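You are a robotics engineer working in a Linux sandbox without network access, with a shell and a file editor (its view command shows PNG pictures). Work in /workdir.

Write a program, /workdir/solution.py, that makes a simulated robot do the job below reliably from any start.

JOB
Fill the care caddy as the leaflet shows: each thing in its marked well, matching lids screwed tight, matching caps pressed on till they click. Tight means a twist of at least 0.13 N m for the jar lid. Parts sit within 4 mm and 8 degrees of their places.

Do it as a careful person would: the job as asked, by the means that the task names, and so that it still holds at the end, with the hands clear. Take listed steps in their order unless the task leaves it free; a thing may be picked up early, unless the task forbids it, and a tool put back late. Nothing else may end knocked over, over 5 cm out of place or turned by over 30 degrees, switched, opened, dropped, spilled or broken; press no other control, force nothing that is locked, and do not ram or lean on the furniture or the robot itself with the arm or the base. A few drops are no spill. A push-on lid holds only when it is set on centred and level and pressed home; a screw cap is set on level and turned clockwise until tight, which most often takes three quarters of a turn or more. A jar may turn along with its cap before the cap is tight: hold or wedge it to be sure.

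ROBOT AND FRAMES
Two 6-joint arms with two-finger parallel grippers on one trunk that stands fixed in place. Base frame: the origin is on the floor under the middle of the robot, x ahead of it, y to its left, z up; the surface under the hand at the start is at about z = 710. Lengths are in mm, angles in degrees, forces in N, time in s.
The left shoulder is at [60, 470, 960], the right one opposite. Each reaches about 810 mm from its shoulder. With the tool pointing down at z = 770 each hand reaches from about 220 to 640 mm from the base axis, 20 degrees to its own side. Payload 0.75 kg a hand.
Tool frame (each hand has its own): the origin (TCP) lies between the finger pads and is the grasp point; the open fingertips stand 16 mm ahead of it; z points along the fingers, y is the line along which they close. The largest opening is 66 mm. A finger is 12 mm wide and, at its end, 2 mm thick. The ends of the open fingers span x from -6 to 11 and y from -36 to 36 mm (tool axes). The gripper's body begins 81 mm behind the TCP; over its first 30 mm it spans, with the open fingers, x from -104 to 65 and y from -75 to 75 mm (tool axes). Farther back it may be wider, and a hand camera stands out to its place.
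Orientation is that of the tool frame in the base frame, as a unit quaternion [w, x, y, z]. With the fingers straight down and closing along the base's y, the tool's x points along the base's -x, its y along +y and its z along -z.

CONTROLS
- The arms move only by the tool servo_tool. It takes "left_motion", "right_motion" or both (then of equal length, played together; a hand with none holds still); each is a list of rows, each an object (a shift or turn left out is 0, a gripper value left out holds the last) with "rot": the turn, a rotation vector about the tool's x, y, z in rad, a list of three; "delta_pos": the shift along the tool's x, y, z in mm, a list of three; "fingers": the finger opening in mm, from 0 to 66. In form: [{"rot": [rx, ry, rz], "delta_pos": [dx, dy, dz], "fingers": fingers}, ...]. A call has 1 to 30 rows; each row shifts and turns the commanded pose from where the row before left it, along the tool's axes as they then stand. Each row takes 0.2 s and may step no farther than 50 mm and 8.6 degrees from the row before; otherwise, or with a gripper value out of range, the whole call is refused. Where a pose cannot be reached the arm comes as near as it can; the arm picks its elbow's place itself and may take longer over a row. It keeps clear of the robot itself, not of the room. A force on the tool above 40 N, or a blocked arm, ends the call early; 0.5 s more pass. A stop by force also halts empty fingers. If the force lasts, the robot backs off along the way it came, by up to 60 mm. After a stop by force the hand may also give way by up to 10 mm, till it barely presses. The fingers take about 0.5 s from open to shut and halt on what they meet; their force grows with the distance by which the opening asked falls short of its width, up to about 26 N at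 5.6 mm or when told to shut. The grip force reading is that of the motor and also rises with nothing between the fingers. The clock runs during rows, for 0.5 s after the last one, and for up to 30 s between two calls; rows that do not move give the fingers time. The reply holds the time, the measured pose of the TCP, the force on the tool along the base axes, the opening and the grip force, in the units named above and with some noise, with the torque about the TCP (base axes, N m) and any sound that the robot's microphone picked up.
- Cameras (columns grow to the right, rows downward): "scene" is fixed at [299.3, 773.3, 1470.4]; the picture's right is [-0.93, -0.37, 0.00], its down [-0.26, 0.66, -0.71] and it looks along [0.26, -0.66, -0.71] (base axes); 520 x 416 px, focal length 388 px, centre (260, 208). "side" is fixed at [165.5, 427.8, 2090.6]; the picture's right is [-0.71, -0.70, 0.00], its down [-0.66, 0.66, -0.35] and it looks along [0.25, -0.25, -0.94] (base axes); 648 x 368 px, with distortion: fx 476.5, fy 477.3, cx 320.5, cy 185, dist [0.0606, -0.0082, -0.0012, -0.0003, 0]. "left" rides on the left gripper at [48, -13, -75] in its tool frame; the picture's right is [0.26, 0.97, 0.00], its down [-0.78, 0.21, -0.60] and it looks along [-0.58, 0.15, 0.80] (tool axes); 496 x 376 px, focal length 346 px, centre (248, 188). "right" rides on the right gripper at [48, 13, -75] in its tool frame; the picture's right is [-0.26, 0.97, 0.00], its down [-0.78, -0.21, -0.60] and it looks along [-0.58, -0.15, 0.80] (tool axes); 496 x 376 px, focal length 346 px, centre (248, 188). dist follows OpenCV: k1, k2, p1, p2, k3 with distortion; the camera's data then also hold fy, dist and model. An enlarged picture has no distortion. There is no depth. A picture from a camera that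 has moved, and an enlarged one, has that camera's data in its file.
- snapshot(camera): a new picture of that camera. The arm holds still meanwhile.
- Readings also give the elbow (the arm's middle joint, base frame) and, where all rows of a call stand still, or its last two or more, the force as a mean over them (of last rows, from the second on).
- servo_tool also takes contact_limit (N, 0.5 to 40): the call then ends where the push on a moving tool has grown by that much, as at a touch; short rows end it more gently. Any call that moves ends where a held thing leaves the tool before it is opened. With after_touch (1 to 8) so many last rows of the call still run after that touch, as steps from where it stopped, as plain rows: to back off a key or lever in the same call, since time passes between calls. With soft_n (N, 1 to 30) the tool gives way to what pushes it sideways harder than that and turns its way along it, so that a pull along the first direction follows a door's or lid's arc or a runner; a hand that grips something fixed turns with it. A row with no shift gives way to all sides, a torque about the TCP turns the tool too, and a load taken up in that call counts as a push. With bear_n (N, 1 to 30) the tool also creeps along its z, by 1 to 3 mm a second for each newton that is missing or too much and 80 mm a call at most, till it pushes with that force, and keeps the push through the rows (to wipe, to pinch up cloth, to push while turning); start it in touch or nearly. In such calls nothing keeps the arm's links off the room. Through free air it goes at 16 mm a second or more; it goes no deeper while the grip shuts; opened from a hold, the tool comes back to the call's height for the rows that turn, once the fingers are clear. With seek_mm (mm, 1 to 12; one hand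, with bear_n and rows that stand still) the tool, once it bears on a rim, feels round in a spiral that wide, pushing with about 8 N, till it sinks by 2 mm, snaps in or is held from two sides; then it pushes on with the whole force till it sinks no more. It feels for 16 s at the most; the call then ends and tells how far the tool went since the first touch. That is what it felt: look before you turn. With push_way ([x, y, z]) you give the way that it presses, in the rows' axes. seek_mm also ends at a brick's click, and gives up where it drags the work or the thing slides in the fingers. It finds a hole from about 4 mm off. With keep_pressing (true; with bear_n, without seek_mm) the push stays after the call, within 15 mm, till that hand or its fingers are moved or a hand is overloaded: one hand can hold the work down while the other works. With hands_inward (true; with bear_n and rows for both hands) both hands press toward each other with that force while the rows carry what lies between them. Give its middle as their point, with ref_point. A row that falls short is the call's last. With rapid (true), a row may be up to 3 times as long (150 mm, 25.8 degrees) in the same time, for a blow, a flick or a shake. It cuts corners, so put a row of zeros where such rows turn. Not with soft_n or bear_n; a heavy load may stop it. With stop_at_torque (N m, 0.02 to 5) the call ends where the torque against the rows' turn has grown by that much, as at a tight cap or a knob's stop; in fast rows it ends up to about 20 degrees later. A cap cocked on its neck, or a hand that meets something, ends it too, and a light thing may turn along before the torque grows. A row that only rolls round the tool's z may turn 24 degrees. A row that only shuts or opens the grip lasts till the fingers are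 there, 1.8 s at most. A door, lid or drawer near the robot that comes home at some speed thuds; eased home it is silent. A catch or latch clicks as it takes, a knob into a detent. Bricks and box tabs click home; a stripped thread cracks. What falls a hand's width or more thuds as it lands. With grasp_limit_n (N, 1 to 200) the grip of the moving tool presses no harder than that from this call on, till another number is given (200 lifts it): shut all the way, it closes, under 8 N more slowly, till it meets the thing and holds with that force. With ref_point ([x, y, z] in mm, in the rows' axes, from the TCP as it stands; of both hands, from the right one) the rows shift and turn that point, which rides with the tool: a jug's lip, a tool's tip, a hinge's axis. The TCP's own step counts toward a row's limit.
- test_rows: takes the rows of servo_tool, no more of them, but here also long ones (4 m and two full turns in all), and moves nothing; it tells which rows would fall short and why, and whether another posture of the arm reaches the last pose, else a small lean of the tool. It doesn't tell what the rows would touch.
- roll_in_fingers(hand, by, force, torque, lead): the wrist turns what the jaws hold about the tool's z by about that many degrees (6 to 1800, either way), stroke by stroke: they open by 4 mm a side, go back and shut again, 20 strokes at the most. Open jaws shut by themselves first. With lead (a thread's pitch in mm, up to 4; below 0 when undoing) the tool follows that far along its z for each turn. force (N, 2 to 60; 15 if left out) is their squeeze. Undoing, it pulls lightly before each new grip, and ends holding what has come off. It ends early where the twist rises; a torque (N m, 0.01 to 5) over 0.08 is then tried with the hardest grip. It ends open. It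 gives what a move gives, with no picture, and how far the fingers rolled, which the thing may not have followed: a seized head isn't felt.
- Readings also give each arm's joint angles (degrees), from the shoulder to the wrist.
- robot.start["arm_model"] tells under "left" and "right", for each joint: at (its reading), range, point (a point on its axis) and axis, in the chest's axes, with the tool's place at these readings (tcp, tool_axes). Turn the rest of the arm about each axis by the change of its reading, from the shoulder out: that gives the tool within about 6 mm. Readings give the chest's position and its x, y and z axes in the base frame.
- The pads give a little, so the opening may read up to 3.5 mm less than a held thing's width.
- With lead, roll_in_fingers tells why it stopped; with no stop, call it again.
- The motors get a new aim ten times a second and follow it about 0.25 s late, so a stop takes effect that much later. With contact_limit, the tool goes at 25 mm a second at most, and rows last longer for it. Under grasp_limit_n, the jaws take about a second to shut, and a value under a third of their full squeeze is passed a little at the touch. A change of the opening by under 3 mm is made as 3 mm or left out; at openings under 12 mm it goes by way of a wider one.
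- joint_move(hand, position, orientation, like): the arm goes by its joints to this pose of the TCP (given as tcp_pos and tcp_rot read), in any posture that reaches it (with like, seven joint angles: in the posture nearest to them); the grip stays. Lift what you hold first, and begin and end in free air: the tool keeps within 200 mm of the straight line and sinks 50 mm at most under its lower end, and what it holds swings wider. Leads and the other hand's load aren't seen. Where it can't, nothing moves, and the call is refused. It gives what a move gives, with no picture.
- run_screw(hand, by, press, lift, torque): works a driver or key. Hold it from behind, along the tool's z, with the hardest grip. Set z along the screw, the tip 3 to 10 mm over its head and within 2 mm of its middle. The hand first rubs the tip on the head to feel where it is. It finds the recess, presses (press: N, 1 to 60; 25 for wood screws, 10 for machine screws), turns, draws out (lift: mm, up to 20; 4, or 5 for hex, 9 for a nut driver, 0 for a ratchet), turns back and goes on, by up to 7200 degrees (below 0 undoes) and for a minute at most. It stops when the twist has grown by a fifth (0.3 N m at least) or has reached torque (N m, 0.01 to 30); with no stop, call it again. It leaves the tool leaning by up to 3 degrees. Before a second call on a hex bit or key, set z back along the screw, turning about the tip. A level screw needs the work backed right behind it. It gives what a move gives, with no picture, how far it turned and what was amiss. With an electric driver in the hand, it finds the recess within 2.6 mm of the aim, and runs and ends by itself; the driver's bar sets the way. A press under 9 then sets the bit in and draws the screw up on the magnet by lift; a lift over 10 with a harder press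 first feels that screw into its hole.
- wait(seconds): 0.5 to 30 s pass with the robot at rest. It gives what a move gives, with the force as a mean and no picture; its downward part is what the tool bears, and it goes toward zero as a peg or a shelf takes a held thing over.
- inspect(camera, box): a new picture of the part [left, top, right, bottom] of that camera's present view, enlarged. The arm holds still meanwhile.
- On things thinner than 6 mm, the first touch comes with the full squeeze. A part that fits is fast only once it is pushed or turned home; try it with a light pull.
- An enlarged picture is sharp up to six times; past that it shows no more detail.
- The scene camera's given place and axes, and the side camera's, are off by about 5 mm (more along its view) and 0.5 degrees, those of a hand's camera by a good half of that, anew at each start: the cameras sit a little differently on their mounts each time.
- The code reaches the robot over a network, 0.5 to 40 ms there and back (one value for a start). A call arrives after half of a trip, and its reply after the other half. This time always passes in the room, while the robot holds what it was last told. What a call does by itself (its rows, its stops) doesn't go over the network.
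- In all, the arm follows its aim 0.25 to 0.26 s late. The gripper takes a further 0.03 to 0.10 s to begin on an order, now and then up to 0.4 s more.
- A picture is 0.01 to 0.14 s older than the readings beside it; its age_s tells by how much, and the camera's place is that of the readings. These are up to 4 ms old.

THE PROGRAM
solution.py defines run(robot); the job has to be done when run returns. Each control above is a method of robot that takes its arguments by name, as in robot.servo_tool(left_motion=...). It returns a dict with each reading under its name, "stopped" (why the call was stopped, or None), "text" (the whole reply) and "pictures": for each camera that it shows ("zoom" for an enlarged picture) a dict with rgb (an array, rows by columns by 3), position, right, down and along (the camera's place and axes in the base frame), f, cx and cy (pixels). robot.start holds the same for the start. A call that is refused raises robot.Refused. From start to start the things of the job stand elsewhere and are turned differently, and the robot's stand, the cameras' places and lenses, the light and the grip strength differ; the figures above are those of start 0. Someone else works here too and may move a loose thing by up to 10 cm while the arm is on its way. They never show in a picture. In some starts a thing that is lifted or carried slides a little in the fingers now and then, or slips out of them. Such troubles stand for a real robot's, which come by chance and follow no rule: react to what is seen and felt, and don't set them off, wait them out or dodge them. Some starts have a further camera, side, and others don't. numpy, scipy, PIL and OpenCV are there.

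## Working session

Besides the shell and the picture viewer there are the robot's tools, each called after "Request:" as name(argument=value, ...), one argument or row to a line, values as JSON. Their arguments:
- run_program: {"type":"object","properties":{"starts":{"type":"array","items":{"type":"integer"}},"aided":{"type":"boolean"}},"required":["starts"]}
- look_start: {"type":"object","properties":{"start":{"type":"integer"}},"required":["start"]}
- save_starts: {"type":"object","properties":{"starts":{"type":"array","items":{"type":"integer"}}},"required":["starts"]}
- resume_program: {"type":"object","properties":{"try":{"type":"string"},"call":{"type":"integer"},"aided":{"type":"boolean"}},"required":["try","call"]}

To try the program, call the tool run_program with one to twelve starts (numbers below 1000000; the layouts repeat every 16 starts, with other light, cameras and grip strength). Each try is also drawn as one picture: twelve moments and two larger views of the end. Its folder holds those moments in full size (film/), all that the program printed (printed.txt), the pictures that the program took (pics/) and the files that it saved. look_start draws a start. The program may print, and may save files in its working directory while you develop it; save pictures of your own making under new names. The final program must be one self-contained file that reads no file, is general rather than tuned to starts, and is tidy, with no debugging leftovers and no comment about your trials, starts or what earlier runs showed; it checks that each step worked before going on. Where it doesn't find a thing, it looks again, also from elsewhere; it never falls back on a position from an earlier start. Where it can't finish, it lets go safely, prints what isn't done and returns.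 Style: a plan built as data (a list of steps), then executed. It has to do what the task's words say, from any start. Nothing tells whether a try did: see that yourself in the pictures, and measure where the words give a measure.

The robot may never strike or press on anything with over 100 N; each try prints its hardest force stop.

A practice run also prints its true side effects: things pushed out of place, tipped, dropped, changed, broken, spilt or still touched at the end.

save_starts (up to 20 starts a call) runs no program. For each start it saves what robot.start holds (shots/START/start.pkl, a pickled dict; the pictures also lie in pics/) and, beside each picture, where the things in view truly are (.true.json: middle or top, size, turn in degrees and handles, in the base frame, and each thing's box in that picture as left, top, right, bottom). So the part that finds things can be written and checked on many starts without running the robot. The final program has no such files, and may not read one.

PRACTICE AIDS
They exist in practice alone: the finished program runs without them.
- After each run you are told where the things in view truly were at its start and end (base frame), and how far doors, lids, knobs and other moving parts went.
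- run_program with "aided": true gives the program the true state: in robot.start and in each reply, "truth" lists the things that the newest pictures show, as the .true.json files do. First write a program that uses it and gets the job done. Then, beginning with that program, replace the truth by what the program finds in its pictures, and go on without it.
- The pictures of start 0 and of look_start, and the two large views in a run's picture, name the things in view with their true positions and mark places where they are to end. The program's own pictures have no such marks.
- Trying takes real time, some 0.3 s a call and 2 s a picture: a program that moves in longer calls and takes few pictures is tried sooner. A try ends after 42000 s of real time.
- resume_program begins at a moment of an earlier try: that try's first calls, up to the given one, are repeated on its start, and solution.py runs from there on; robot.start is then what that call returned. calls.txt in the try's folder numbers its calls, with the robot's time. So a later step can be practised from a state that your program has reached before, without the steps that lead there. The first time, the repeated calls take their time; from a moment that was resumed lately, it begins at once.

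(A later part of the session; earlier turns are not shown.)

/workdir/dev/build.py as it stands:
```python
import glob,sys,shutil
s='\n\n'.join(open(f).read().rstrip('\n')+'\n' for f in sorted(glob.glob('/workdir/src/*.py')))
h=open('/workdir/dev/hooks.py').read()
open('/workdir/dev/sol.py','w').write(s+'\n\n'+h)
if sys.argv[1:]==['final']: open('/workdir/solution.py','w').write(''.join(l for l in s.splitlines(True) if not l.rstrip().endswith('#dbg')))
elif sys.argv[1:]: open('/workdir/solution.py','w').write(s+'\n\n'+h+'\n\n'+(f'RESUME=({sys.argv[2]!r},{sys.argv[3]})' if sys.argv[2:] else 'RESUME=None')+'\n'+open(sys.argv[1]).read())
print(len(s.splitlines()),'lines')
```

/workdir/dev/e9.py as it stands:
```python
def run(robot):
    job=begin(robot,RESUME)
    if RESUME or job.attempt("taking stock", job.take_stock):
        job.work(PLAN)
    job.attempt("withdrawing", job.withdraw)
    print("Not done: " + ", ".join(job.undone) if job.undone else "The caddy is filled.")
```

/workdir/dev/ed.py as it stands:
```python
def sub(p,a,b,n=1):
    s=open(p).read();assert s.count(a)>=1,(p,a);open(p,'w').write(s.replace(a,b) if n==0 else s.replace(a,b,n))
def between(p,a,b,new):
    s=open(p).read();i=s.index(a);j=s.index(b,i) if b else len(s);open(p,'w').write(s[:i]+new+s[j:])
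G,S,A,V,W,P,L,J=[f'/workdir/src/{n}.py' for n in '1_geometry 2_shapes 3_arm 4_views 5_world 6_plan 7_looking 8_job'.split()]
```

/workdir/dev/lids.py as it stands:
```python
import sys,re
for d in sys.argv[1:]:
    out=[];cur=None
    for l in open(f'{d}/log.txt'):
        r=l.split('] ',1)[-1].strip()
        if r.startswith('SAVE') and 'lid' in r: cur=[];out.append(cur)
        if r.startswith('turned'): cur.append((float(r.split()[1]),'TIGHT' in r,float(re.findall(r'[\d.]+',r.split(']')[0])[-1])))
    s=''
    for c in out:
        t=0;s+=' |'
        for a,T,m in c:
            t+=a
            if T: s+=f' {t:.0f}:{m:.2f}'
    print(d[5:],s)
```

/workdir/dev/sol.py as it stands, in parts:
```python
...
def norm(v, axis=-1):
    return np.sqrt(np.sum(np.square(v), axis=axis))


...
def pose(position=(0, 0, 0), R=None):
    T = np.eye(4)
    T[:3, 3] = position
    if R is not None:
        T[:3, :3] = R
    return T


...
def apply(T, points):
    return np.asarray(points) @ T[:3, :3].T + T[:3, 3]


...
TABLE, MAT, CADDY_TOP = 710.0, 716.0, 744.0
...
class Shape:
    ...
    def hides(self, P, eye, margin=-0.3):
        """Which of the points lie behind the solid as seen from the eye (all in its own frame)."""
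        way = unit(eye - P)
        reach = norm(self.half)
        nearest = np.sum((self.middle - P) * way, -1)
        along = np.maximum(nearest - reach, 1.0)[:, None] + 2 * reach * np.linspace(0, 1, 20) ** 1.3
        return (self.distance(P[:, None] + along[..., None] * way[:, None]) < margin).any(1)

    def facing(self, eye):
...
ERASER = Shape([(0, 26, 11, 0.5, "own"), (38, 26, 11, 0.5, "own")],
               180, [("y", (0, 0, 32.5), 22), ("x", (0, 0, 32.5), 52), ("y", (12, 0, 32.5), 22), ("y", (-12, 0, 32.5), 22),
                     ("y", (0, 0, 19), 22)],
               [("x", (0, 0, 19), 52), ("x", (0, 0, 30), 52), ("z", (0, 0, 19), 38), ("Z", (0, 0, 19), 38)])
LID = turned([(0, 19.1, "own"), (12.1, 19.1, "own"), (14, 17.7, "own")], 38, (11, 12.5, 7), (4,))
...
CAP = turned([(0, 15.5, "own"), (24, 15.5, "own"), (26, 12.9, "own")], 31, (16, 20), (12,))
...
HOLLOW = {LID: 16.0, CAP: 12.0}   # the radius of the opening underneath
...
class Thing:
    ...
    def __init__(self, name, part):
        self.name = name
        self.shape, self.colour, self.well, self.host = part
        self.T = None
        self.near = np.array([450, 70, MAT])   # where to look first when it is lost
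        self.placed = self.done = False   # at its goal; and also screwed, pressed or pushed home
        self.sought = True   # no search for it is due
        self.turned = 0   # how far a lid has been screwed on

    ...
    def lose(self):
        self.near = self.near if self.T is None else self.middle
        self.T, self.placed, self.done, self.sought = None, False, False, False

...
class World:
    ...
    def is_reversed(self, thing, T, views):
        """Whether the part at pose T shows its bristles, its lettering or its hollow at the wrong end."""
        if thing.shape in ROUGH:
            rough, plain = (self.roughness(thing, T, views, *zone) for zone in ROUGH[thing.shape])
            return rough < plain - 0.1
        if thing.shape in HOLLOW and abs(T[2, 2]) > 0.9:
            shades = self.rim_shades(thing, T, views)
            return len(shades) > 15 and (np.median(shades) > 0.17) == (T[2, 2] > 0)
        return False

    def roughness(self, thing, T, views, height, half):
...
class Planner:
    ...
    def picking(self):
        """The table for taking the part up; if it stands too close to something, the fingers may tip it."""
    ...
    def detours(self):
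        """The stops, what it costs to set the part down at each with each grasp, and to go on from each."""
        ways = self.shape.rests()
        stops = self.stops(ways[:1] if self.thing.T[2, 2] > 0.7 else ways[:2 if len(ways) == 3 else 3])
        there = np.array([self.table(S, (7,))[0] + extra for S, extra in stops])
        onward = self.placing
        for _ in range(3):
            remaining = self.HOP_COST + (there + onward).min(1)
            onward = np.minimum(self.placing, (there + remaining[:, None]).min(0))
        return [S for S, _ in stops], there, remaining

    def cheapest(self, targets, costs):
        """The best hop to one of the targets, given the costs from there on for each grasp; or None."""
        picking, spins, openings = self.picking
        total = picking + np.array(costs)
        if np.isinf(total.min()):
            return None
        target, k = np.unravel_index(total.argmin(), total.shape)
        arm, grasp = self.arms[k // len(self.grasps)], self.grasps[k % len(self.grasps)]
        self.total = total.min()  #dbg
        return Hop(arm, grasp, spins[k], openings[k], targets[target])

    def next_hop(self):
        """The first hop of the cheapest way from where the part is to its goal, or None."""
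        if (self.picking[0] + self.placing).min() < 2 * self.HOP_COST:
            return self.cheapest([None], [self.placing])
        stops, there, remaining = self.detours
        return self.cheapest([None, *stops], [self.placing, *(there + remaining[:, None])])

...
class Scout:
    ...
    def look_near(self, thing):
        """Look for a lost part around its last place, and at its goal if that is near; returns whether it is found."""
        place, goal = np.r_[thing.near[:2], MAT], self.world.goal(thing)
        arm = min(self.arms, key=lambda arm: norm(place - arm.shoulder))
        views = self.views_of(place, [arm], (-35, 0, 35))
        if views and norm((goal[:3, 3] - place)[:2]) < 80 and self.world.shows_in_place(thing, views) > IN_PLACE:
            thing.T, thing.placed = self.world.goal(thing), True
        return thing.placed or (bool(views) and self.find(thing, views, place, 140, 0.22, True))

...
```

View /workdir/v/a.png

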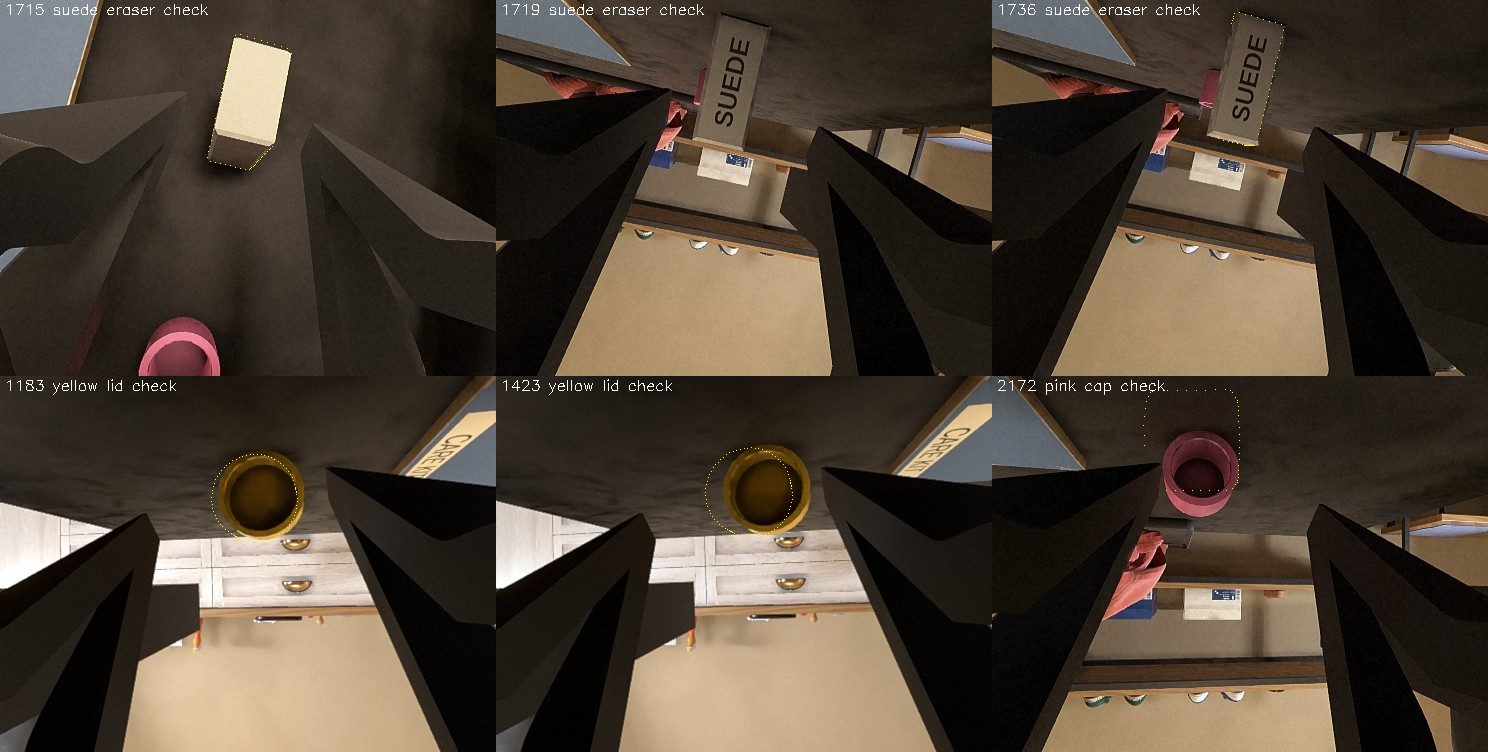

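```bash
cd /workdir && python3 - <<'E'
import sys; sys.path.insert(0,'dev')
from ed import *
sub(S,'''        along = np.maximum(nearest - reach, 1.0)[:, None] + 2 * reach * np.linspace(0, 1, 20) ** 1.3
''','''        along = np.maximum(nearest - reach, 1.0)[:, None] + 2 * reach * np.linspace(0, 1, 20) ** 1.3
        along = np.minimum(along, norm(eye - P)[:, None])
''')
sub(W,'''        self.near = np.array([450, 70, MAT])   # where to look first when it is lost
''','''        self.former = pose([450, 70, MAT])   # its last pose before it was lost
''')
sub(W,'''        self.near = self.near if self.T is None else self.middle
''','''        self.former = self.former if self.T is None else self.T
''')
sub(L,'''np.r_[thing.near[:2], MAT], self''','''np.r_[apply(thing.former, thing.shape.middle)[:2], MAT], self''')
sub(W,'''            return len(shades) > 15 and (np.median(shades) > 0.17) == (T[2, 2] > 0)
        return False
''','''            if len(shades) > 15:
                return (np.median(shades) > 0.17) == (T[2, 2] > 0)
        before = thing.former if thing.T is None else thing.T
        return thing.shape in HOLLOW and T[:3, 2] @ before[:3, 2] < -0.5   # one that rolls keeps its axis
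''')
between(P,'''        onward = self.placing
''','''    def cheapest(''','''        direct, onward = np.array([self.finishing(S) for S, _ in stops]), np.inf
        for _ in range(4):
            remaining = self.HOP_COST + (there + np.minimum(direct, onward)).min(1)
            onward = (there + remaining[:, None]).min(0)
        return [S for S, _ in stops], there, remaining

    def finishing(self, T):
        """The costs of going straight from pose T to the goal; a part whose ends look alike had better be seen upright first."""
        return self.placing + 20 * (T[2, 2] < 0.7 and self.shape in (LID, CAP, ERASER))

''')
sub(P,'''        if (self.picking[0] + self.placing).min() < 2 * self.HOP_COST:
            return self.cheapest([None], [self.placing])
        stops, there, remaining = self.detours
        return self.cheapest([None, *stops], [self.placing, *(there + remaining[:, None])])''','''        direct = self.finishing(self.thing.T)
        if (self.picking[0] + direct).min() < 2 * self.HOP_COST:
            return self.cheapest([None], [direct])
        stops, there, remaining = self.detours
        return self.cheapest([None, *stops], [direct, *(there + remaining[:, None])])''')
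E
grep -n "\.near" src/*.py dev/hooks.py; python3 dev/build.py dev/e9.py 030_start212 1598; cat dev/t54.py; sed -n 799,853p runs/030_start212/log.txt | cut -c1-140 | grep -v -E "caddy|travel"; sed -n '1315,$p' runs/030_start212/log.txt | cut -c1-140| grep -v -E "caddy|travel"
```

```text
2216 lines
# planner coverage: each kind of part, each way of lying, random places within 100 mm of where it may stand
from off import *
import collections
rng=np.random.default_rng(int(sys.argv[1])); N=int(sys.argv[2]); names=[s.part for s in PLAN]
kinds=sys.argv[3].split(',') if sys.argv[3:] else ['jar','lid','brush','eraser','dauber','bottle','cap']
runs=[f.split('/')[3] for f in glob.glob('/workdir/runs/030*/log.txt')+glob.glob('/workdir/runs/029_start1[01][057]/log.txt')+glob.glob('/workdir/runs/021_start17/log.txt')]
def chain(w,arms,t):
    for k in range(6):
        h=Planner(w,arms,t).next_hop()
        if h is None: return -k-1
        if h.stop is None: return k+1
        t.T=h.stop
    return -9
for kind in kinds:
  for wi in range(4):
    res=[];bad=[]
    for n in range(N):
        run=runs[rng.integers(len(runs))];name=rng.choice([x for x in names if x.endswith(kind)])
        calls=[int(l.split()[3]) for l in open(f'/workdir/runs/{run}/log.txt') if 'SAVE' in l and l.strip().endswith(name)]
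        w,arms=state(run,calls[0]);t=w.things[name]
        if wi>=len(t.shape.rests()) or t.T is None: continue
        rest=t.shape.rests()[wi][0]
        base=t.middle if rng.random()<0.6 else np.array([rng.uniform(280,330),rng.uniform(-100,100),0])
        for _ in range(200):
            a=rng.uniform(0,6.3);p=base[:2]+rng.uniform(30,100)*np.array([np.cos(a),np.sin(a)])
            T=w.resting(t.shape,rot_z(rng.uniform(0,360))@rest,p)[0];c=apply(T,t.shape.corners[::2])
            lo=c.copy();lo[:,2]=730
            if all(s.distance(apply(inverse(S),lo)).min()>4 and s.distance(apply(inverse(S),c)).min()>4 for s,S in w.solids([t])+w.furniture()[1:]): break
        else: continue
        t.T=T;r=chain(w,arms,t)
        if r<0:
            t.T=T;pl=Planner(w,arms,t,w.filled([x for x in w.things.values() if x.placed]));r2=pl.next_hop() is not None
            bad.append((run[9:],name.split()[0],p.round().astype(int).tolist(),round(heading(T[:3,0 if wi in(0,3) or t.shape in (BRUSH,ERASER) else 2])),r,'clutter' if r2 else 'nopick' if np.isinf(pl.picking[0].min()) else 'noway'))
        res.append(r)
    if res: print(kind,'way',wi,f'{sum(r>0 for r in res)}/{len(res)}',np.mean([r for r in res if r>0] or [0]).round(1),*[b for b in bad if b[-1]!='clutter'][:6],'clutter',sum(b[-1]=='clutter' for b in bad),flush=True)
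[1031 1460] SAVE 1031 suede eraser
[1031 1460] hop red dauber right lean 9.99 open 42.0 [256. -72. 710.] 14.18
[1034 1496] check red dauber 0.6 [0.69 0.8 ] [ 0.89 -0.94  1.1 ] [ 0.01  0.05 -1.07]
[1036 1499]       in [ 0.72 -0.34  0.1 ] 2.4
[1037 1500]       in [ 0.48 -0.8  -0.67] 2.2
[1038 1500]       in [ 0.41 -0.79  0.39] 2.5
[1039 1501]       in [ 0.75 -2.49  0.35] 2.1
[1040 1502]       in [ 2.06 -0.62  0.54] 1.4
[1041 1503]       in [0.59 1.16 0.25] 1.7
[1041 1503] at grasp [0.59 1.16 0.25] 1.7
[1043 1505] closed 21.3 22 26.4 [0.18 2.16 0.07]
[1045 1506] grip 0.54 foot [ 0.02 -1.   -0.85] turn [ 0.52 -0.01 -0.11] w 21.3
[1049 1514]    held [0.67 0.56 0.48 0.55]
[1049 1514] grip 0.56 foot [-0.24 -0.06 -0.6 ] turn [ 0.08 -0.58 -0.01] w 21.3
[1051 1516]       sink [ 0.86  1.28 10.56] 2.5 3.1
[1052 1517]       sink [1.65 1.35 7.11] 2.8 3.1
[1053 1518]       sink [2.16 1.21 4.55] 2.2 3.1
[1054 1519]       sink [-0.33 -0.17 -0.06] 2.4 3.1
[1055 1520]       sink [ 0.29  0.76 -0.34] 7.4 3.1
[1055 1520]    set down off [ 0.35  0.69 -0.34] rot [-0.11 -0.09  0.01] F [ 0.5 -2.3  7.4] M [-0.23  0.16  0.1 ] lag [ 0.08  0.94  0.92  0.3
[1060 1525] check red dauber 0.65 [0.75 0.8 ] [-0.32  0.29  0.69] [-0.03 -0.09 -0.26]
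[1060 1525] hop blue dauber right lean 20.02 open 42.0 [ 328. -300.  710.] 12.66
[1063 1548] check blue dauber 0.58 [0.66 0.8 ] [ 1.4  -0.99  0.91] [-0.02 -0.02 -0.71]
[1065 1551]       in [0.46 0.71 0.08] 2.4
[1066 1552]       in [-0.29  0.1   0.35] 3.3
[1067 1552]       in [-0.22 -0.03 -0.64] 3.2
[1068 1553]       in [ 0.24 -0.33  0.63] 2.0
[1068 1553] at grasp [ 0.24 -0.33  0.63] 2.0
[1070 1555] closed 21.3 22 26.4 [1.5  0.22 0.77]
[1072 1556] grip 0.55 foot [-0.42 -0.13 -0.58] turn [-0.16 -0.04  0.04] w 21.3
[1076 1565]    held [0.74 0.61 0.6  0.49]
[1076 1565] grip 0.61 foot [-0.3  0.1 -0.3] turn [-0.01 -0.56 -0.  ] w 21.3
[1078 1567]       sink [-1.47  0.45  9.33] 3.6 3.9
[1079 1568]       sink [ 0.92 -0.14  5.51] 3.0 3.9
[1080 1569]       sink [0.02 0.02 2.05] 4.1 3.9
[1081 1570]       sink [-0.78  0.97  1.77] 16.8 3.9
[1081 1570]    set down off [-0.75  1.08  1.77] rot [ 0.15 -0.05  0.12] F [-1.  -2.6 16.8] M [-0.24  0.24 -0.08] lag [ 0.03  1.34  0.25  0.0
[1086 1575] check blue dauber 0.62 [0.72 0.8 ] [-0.53 -0.19  1.32] [-0.04  0.03 -0.44]
[1086 1575] TROUBLE suede eraser no hand can take it there
[1090 1585] TROUBLE suede eraser no hand can take it there
[1092 1593] TROUBLE suede eraser no hand can take it there
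[1094 1600] TROUBLE suede eraser no hand can take it there
[1096 1608] TROUBLE suede eraser no hand can take it there
[1098 1616] TROUBLE suede eraser no hand can take it there
[1098 1616] SAVE 1098 white dauber
[1598 2197] SAVE 1598 suede eraser
[1598 2197] TROUBLE suede eraser no hand can take it there
[1602 2211] TROUBLE suede eraser no hand can take it there
[1604 2221] TROUBLE suede eraser no hand can take it there
[1606 2232] TROUBLE suede eraser no hand can take it there
[1608 2243] TROUBLE suede eraser no hand can take it there
[1610 2252] TROUBLE suede eraser no hand can take it there
[1625 2286] in place purple lid 0.51 [0.53 0.94] [-0.48  0.1  -0.23] 0.38
[1625 2286]    open jar 0.13
[1625 2286] in place teal lid 0.6 [0.62 0.95] [-0.75 -0.05  0.21] 0.15
[1625 2286]    open jar 0.19
[1625 2286] in place yellow lid 0.63 [0.64 0.96] [-0.6  -0.13  0.72] 0.57
[1625 2286]    open jar 0.21
[1625 2286] in place soft brush 0.48 [0.56 0.79] [-0.04 -0.51 -0.33] 0.61
[1625 2286] in place medium brush 0.37 [0.4 0.9] [-0.59  0.42  0.04] 0.52
[1625 2286] in place stiff brush 0.36 [0.57 0.43] [0.82 2.06 0.35] 0.61
[1625 2286] in place white dauber 0.63 [0.7  0.84] [-0.83 -0.45  1.11] 0.46
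[1625 2286] in place black dauber 0.39 [0.52 0.64] [-0.77 -0.22  0.73] 0.21
[1625 2286] in place red dauber 0.56 [0.62 0.85] [-1.22 -0.19  1.03] 0.26
[1625 2286] in place blue dauber 0.62 [0.7  0.83] [-1.19  0.27  0.52] 0.27
[1625 2286] in place green cap 0.72 [0.75 0.94] [-0.36 -0.41  0.48] 0.46
[1625 2286] in place orange cap 0.7 [0.77 0.87] [-0.5  -0.48  0.89] 0.71
[1625 2286] in place pink cap 0.72 [0.76 0.93] [-1.1  -0.19  0.93] 0.6
```

```bash
cd /workdir && python3 dev/build.py dev/e9.py 030_start212 376
```

```text
2216 lines
```

Request:
resume_program(
  try="030_start212",
  call=376,
)

```text
start 212: the program ran to its end; ended at 1635 s after 819 calls; force stops 0; side effects: none; picture: runs/034_start212/film.png
truly, at the start (base frame, mm): care caddy middle [514.0, 150.0, 730.0], turned -90.0 degrees; cleaner bottle middle [594.0, 450.0, 763.0], turned -90.0 degrees; protector bottle middle [620.0, 369.0, 763.0], turned 104.0 degrees; freshener bottle middle [594.0, 520.0, 763.0], turned -90.0 degrees; paint dauber middle [556.0, -65.0, 755.0], turned -104.0 degrees; paint dauber middle [600.0, -65.0, 755.0], turned -90.0 degrees; paint dauber middle [600.0, -230.0, 755.0], turned -90.0 degrees; paint dauber middle [600.0, -120.0, 755.0], turned -90.0 degrees; soft sneaker brush middle [398.0, 377.0, 736.0], turned 87.0 degrees; medium sneaker brush middle [388.0, 605.0, 723.0], turned 164.0 degrees; stiff sneaker brush middle [342.0, 487.0, 733.0], turned 123.0 degrees; cream jar middle [538.0, -150.0, 738.0], turned -90.0 degrees; cream jar middle [538.0, -225.0, 738.0], turned -90.0 degrees; cream jar middle [351.0, 74.0, 736.0], turned 11.0 degrees; suede eraser middle [494.0, -97.0, 735.0], turned 173.0 degrees; spray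 cap middle [520.0, 568.0, 727.0], turned -31.0 degrees
truly, at the end (base frame, mm): care caddy middle [516.0, 149.0, 730.0], turned -90.0 degrees; cleaner bottle middle [588.0, 276.0, 771.0], turned -110.0 degrees; protector bottle middle [587.0, 218.0, 771.0], turned 99.0 degrees; freshener bottle middle [587.0, 160.0, 771.0], turned -142.0 degrees; paint dauber middle [585.0, 110.0, 763.0], turned -47.0 degrees; paint dauber middle [586.0, 74.0, 763.0], turned -61.0 degrees; paint dauber middle [586.0, 38.0, 763.0], turned -122.0 degrees; paint dauber middle [585.0, 2.0, 763.0], turned -95.0 degrees; soft sneaker brush middle [527.0, 256.0, 744.0], turned 90.0 degrees; medium sneaker brush middle [526.0, 148.0, 744.0], turned -90.0 degrees; stiff sneaker brush middle [525.0, 40.0, 744.0], turned -90.0 degrees; cream jar middle [465.0, 271.0, 746.0], turned -4.0 degrees; cream jar middle [465.0, 197.0, 746.0], turned -4.0 degrees; cream jar middle [464.0, 123.0, 746.0], turned -3.0 degrees; suede eraser middle [463.0, 37.0, 743.0], turned -90.0 degrees; spray cap middle [588.0, 276.0, 811.0], turned -143.0 degrees
pink cap: the pink cap is not where it was
The caddy is filled.
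```

```bash
cd /workdir && python3 dev/build.py dev/e9.py 030_start223 663
```

```text
2216 lines
```

Request:
resume_program(
  try="030_start223",
  call=663,
)

```text
start 223: the program ran to its end; ended at 1730 s after 625 calls; force stops 0; side effects: none; picture: runs/035_start223/film.png
truly, at the start (base frame, mm): care caddy middle [459.0, -94.0, 730.0], turned 4.0 degrees; cleaner bottle middle [520.0, 316.0, 763.0], turned 96.0 degrees; protector bottle middle [578.0, 150.0, 763.0], turned -7.0 degrees; freshener bottle middle [466.0, 429.0, 727.0], turned 180.0 degrees; paint dauber middle [600.0, -375.0, 755.0], turned -90.0 degrees; paint dauber middle [582.0, -241.0, 755.0], turned -176.0 degrees; paint dauber middle [600.0, -430.0, 755.0], turned -90.0 degrees; paint dauber middle [587.0, -301.0, 755.0], turned 58.0 degrees; soft sneaker brush middle [437.0, 180.0, 736.0], turned 0.0 degrees; medium sneaker brush middle [364.0, 333.0, 736.0], turned -146.0 degrees; stiff sneaker brush middle [337.0, 264.0, 733.0], turned 5.0 degrees; cream jar middle [531.0, -334.0, 738.0], turned 166.0 degrees; cream jar middle [538.0, -425.0, 738.0], turned -90.0 degrees; cream jar middle [538.0, -275.0, 738.0], turned -90.0 degrees; suede eraser middle [392.0, -483.0, 732.0], turned -62.0 degrees; spray cap middle [594.0, 307.0, 729.0], turned -83.0 degrees
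truly, at the end (base frame, mm): care caddy middle [460.0, -93.0, 730.0], turned 3.0 degrees; cleaner bottle middle [328.0, -31.0, 771.0], turned 54.0 degrees; protector bottle middle [386.0, -28.0, 771.0], turned -45.0 degrees; freshener bottle middle [443.0, -24.0, 771.0], turned 84.0 degrees; paint dauber middle [494.0, -21.0, 763.0], turned -38.0 degrees; paint dauber middle [530.0, -19.0, 763.0], turned -156.0 degrees; paint dauber middle [566.0, -17.0, 763.0], turned -36.0 degrees; paint dauber middle [601.0, -15.0, 763.0], turned 121.0 degrees; soft sneaker brush middle [351.0, -90.0, 744.0], turned -177.0 degrees; medium sneaker brush middle [460.0, -83.0, 744.0], turned 3.0 degrees; stiff sneaker brush middle [567.0, -78.0, 744.0], turned -177.0 degrees; cream jar middle [341.0, -152.0, 746.0], turned 90.0 degrees; cream jar middle [414.0, -148.0, 746.0], turned -90.0 degrees; cream jar middle [488.0, -143.0, 746.0], turned -90.0 degrees; suede eraser middle [575.0, -139.0, 743.0], turned 3.0 degrees; spray cap middle [328.0, -31.0, 811.0], turned -111.0 degrees
stiff brush: the stiff brush is not where it was
stiff brush: the fingers missed it
stiff brush: the stiff brush is not where it was
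white dauber: it does not sit in its place
The caddy is filled.
```

```bash
cd /workdir; python3 dev/lids.py runs/034_start212; grep -E "turned|stiff at" runs/034_start212/log.txt | cut -c1-170; python3 dev/st.py runs/034_start212 runs/035_start223; grep -E "stiff|closed|at grasp" runs/035_start223/log.txt | head -20 | cut -c1-150;  grep -B32 -A12 "does not sit" runs/035_start223/log.txt | cut -c1-170
```

```text
034_start212  | 590:0.27 609:0.52 | 544:0.56 548:0.53
[402 580] turned 129.76 of 130 M [ 0.27 -0.01  0.08] F [ 3.  -4.4 -4.5] off [ 1.1   0.65 -1.05] 35.9
[420 619] turned 244.86 of 245 M [0.08 0.05 0.11] F [ 0.6 -2.2  7.2] off [-1.13 -0.41 -2.04] 37.0
[440 656]    stiff at 198.33
[452 665] turned 215.31 of 245 TIGHT [0.11 0.16 0.1  0.23 0.5  0.5  0.42 0.29 0.22 0.32 0.35 0.27] F [2.4 1.1 3.7] off [ 3.62  4.63 -2.32] 35.9
[469 691]    stiff at 17.39
[471 693] turned 18.95 of 245 TIGHT [0.22 0.52] F [ 6.2 -6.1  0.6] off [-0.1  -0.14 -0.32] 36.5
[538 792] turned 239.81 of 240 M [0.1  0.18 0.17] F [ 1.  -1.3  8.5] off [ 1.06 -0.11 -2.75] 36.2
[556 830] turned 239.86 of 240 M [0.08 0.16 0.17] F [ 5.  -5.4  8.8] off [-0.34 -0.34 -2.41] 36.5
[573 862]    stiff at 62.3
[575 864] turned 64.12 of 240 TIGHT [0.37 0.56] F [-8.   5.4 -0.6] off [-0.82 -0.39 -0.51] 36.7
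[591 883]    stiff at 1.14
[594 885] turned 4.31 of 240 TIGHT [0.12 0.25 0.53] F [-0.7 -1.8 -1.2] off [-0.34 -1.17 -0.33] 36.5
== runs/034_start212
[1131 1552] pink cap left 15.01 | check pink cap 0.0 [0. 0.] [-0.59 -0.5 0. ] [-0. 0. 0.07]
[1131 1552] pink cap left 15.01 | TROUBLE pink cap the pink cap is not where it was
== runs/035_start223
[666 959] stiff brush right 25.05 | check stiff brush 0.14 [0.21 0.5 ] [ -0.2 -28.8 0.21] [ 0.01 0.02 -8.05]
[666 959] stiff brush right 25.05 | TROUBLE stiff brush the stiff brush is not where it was
[684 1022] stiff brush right 13.76 | check stiff brush 0.23 [0.46 0.25] [-1.02 0.74 1.58] [0.1 0.02 0.35]
[694 1034] stiff brush right 13.76 | TROUBLE stiff brush the fingers missed it
[701 1041] stiff brush right 19.03 | check stiff brush 0.11 [0.15 0.62] [ -7.16 -50.63 -1.21] [-0.1 -0.03 2.75]
[701 1041] stiff brush right 19.03 | TROUBLE stiff brush the stiff brush is not where it was
[719 1103] stiff brush right 15.52 | check stiff brush 0.24 [0.48 0.25] [-1.12 0.49 1.61] [0.09 0.02 0.34]
[728 1112] stiff brush right 15.52 | grip 0.12 foot [-0.2 0.28 -3.45] turn [-0.2 -0.06 0.91] w 26.3
[732 1118] stiff brush right 15.52 | grip 0.29 foot [-2.36 1.01 -0.95] turn [-1.01 -1.81 -0.17] w 26.3
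[788 1176] suede eraser right 9.36 | grip 0.71 foot [-0.87 -0.99 3.41] turn [ 1.25 0.08 -1.04] w 20.3
[858 1247] white dauber right 20.02 | TROUBLE white dauber it does not sit in its place
[886 1278] black dauber right 24.99 | caddy None 3 [62 41] [463.88 -92.49 3.56]
[663 0] SAVE 663 stiff brush
[663 0] hop stiff brush right lean 25.05 open 47.0 None 5.78
[666 959] check stiff brush 0.14 [0.21 0.5 ] [ -0.2  -28.8    0.21] [ 0.01  0.02 -8.05]
[666 959] TROUBLE stiff brush the stiff brush is not where it was
[680 982] find stiff brush 0.35 [221.5   10.64 729.89] [0. 0. 1.]
[680 982] hop stiff brush right lean 13.76 open 47.0 None 5.99
[684 1022] check stiff brush 0.23 [0.46 0.25] [-1.02  0.74  1.58] [0.1  0.02 0.35]
[689 1027] at grasp [-0.81 -0.91 -0.32] 3.9
[691 1029] closed 32.0 27 27.7 [-0.81  0.14 -0.14]
[694 1034] TROUBLE stiff brush the fingers missed it
[698 1039] hop stiff brush right lean 19.03 open 47.0 None 5.55
[701 1041] check stiff brush 0.11 [0.15 0.62] [ -7.16 -50.63  -1.21] [-0.1  -0.03  2.75]
[701 1041] TROUBLE stiff brush the stiff brush is not where it was
[715 1064] find stiff brush 0.46 [214.37  13.48 730.15] [ 0. -0.  1.]
[715 1064] hop stiff brush right lean 15.52 open 47.0 None 6.55
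[719 1103] check stiff brush 0.24 [0.48 0.25] [-1.12  0.49  1.61] [0.09 0.02 0.34]
[724 1109] at grasp [ 0.18 -0.85 -0.77] 3.3
[726 1111] closed 26.3 27 27.6 [-0.43  0.26 -0.79]
[743 1129] check stiff brush 0.34 [0.58 0.37] [0.53 0.98 1.29] [0.1  0.01 0.87]
[743 1129] hop stiff brush right lean 25.1 open 47.0 None 3.72
[822 1209]       press [ 1.61  1.8  -1.29] [-12.7  -6.5   9.6] False
[823 1210]       press [ 1.61  1.73 -1.46] [-13.8  -7.7  10.2] False
[823 1210] pushed suede eraser -1.46 [-13.8  -7.7  10.2] False
[825 1212] SAVE 825 white dauber
[825 1212] hop white dauber right lean 20.02 open 42.0 None 2.56
[825 1212] travel right 0 48 11
[828 1217]    caddy None 0 [0 0] [463.49 -92.76   3.51]
[828 1217] check white dauber 0.64 [0.73 0.82] [-0.16  1.63  0.01] [-0.05 -0.06 -0.28]
[830 1220]       in [ 0.72 -1.58  0.66] 3.3
[831 1221]       in [ 0.67 -0.78  0.03] 3.6
[832 1222]       in [ 0.15 -0.04  0.12] 1.7
[833 1222]       in [-0.44  0.19 -0.21] 2.6
[833 1222] at grasp [-0.44  0.19 -0.21] 2.6
[835 1224] closed 21.3 22 28.4 [ 0.02 -0.69  0.02]
[837 1225] grip 0.55 foot [-0.76  0.18  0.78] turn [-0.05 -0.06  0.01] w 21.3
[838 1227] travel right 870 48 11
[841 1233]    held [0.58 0.48 0.42 0.46]
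[841 1233] grip 0.48 foot [-0.08 -0.12 -0.2 ] turn [ 0.15 -0.21 -0.08] w 21.3
[841 1233]    caddy True 0 [170.   166.     1.49] [463.82 -92.35   3.54]
[843 1235]       sink [ 0.98  1.35 33.18] 2.9 2.8
[844 1236]       sink [-1.19  1.   29.28] 3.3 2.8
[845 1236]       sink [-3.13 -2.21 22.3 ] 1.3 2.8
[846 1237]       sink [ 0.49  1.41 20.43] 1.9 2.8
[847 1238]       sink [ 1.06  1.83 19.6 ] 6.5 2.8
[849 1239]       sink [-1.06  0.   12.78] 4.0 2.0
[850 1240]       sink [-1.2  -0.29  8.16] 2.5 2.0
[851 1241]       sink [0.07 0.42 4.63] 3.4 2.0
[852 1241]       sink [-0.04  0.71  1.16] 4.0 2.0
[853 1242]       sink [0.25 0.74 1.19] 7.9 2.0
[853 1242]    lowered off [0.25 0.74 1.19] rot [-0.05 -0.15  0.22] F [-11.9 -11.5   7.9] M [0.11 0.1  0.05] lag [-0.28  1.19  0.03 -0.42 -0.12  0.47] w 21.3
[858 1247]    caddy True 0 [216.   201.     0.18] [463.57 -92.25   3.55]
[858 1247] in place white dauber 0.26 [0.3  0.77] [-0.43 -0.92  0.09] 0.52
[858 1247] TROUBLE white dauber it does not sit in its place
[862 1252] travel right 0 0 11
[865 1256]    caddy True 0 [695.   592.     3.21] [463.85 -92.42   3.6 ]
[865 1256] travel right 0 0 11
[868 1258]    caddy True 0 [717.   619.     3.02] [463.93 -92.52   3.58]
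[868 1258] travel right 0 0 11
[871 1262]    caddy True 0 [784.   615.     2.41] [463.88 -92.49   3.56]
[871 1262] in place white dauber 0.59 [0.66 0.84] [ 0.03 -0.81  1.67] 0.82
[871 1262] travel right 0 0 11
[874 1266]       sink [-0.52 -0.42 12.11] 3.5 2.2
[875 1267]       sink [-0.16  0.77  8.73] 3.0 2.2
[876 1268]       sink [-0.71  1.13  4.41] 3.1 2.2
[877 1268]       sink [-0.8   1.46  1.5 ] 3.7 2.2
```

```bash
cd /workdir && python3 dev/build.py dev/e9.py && rm -rf dev/src_036 && cp -r src dev/src_036; df -h /workdir | tail -1
```

```text
2216 lines
/dev/vda        252G  5.5G   76G   7% /
```

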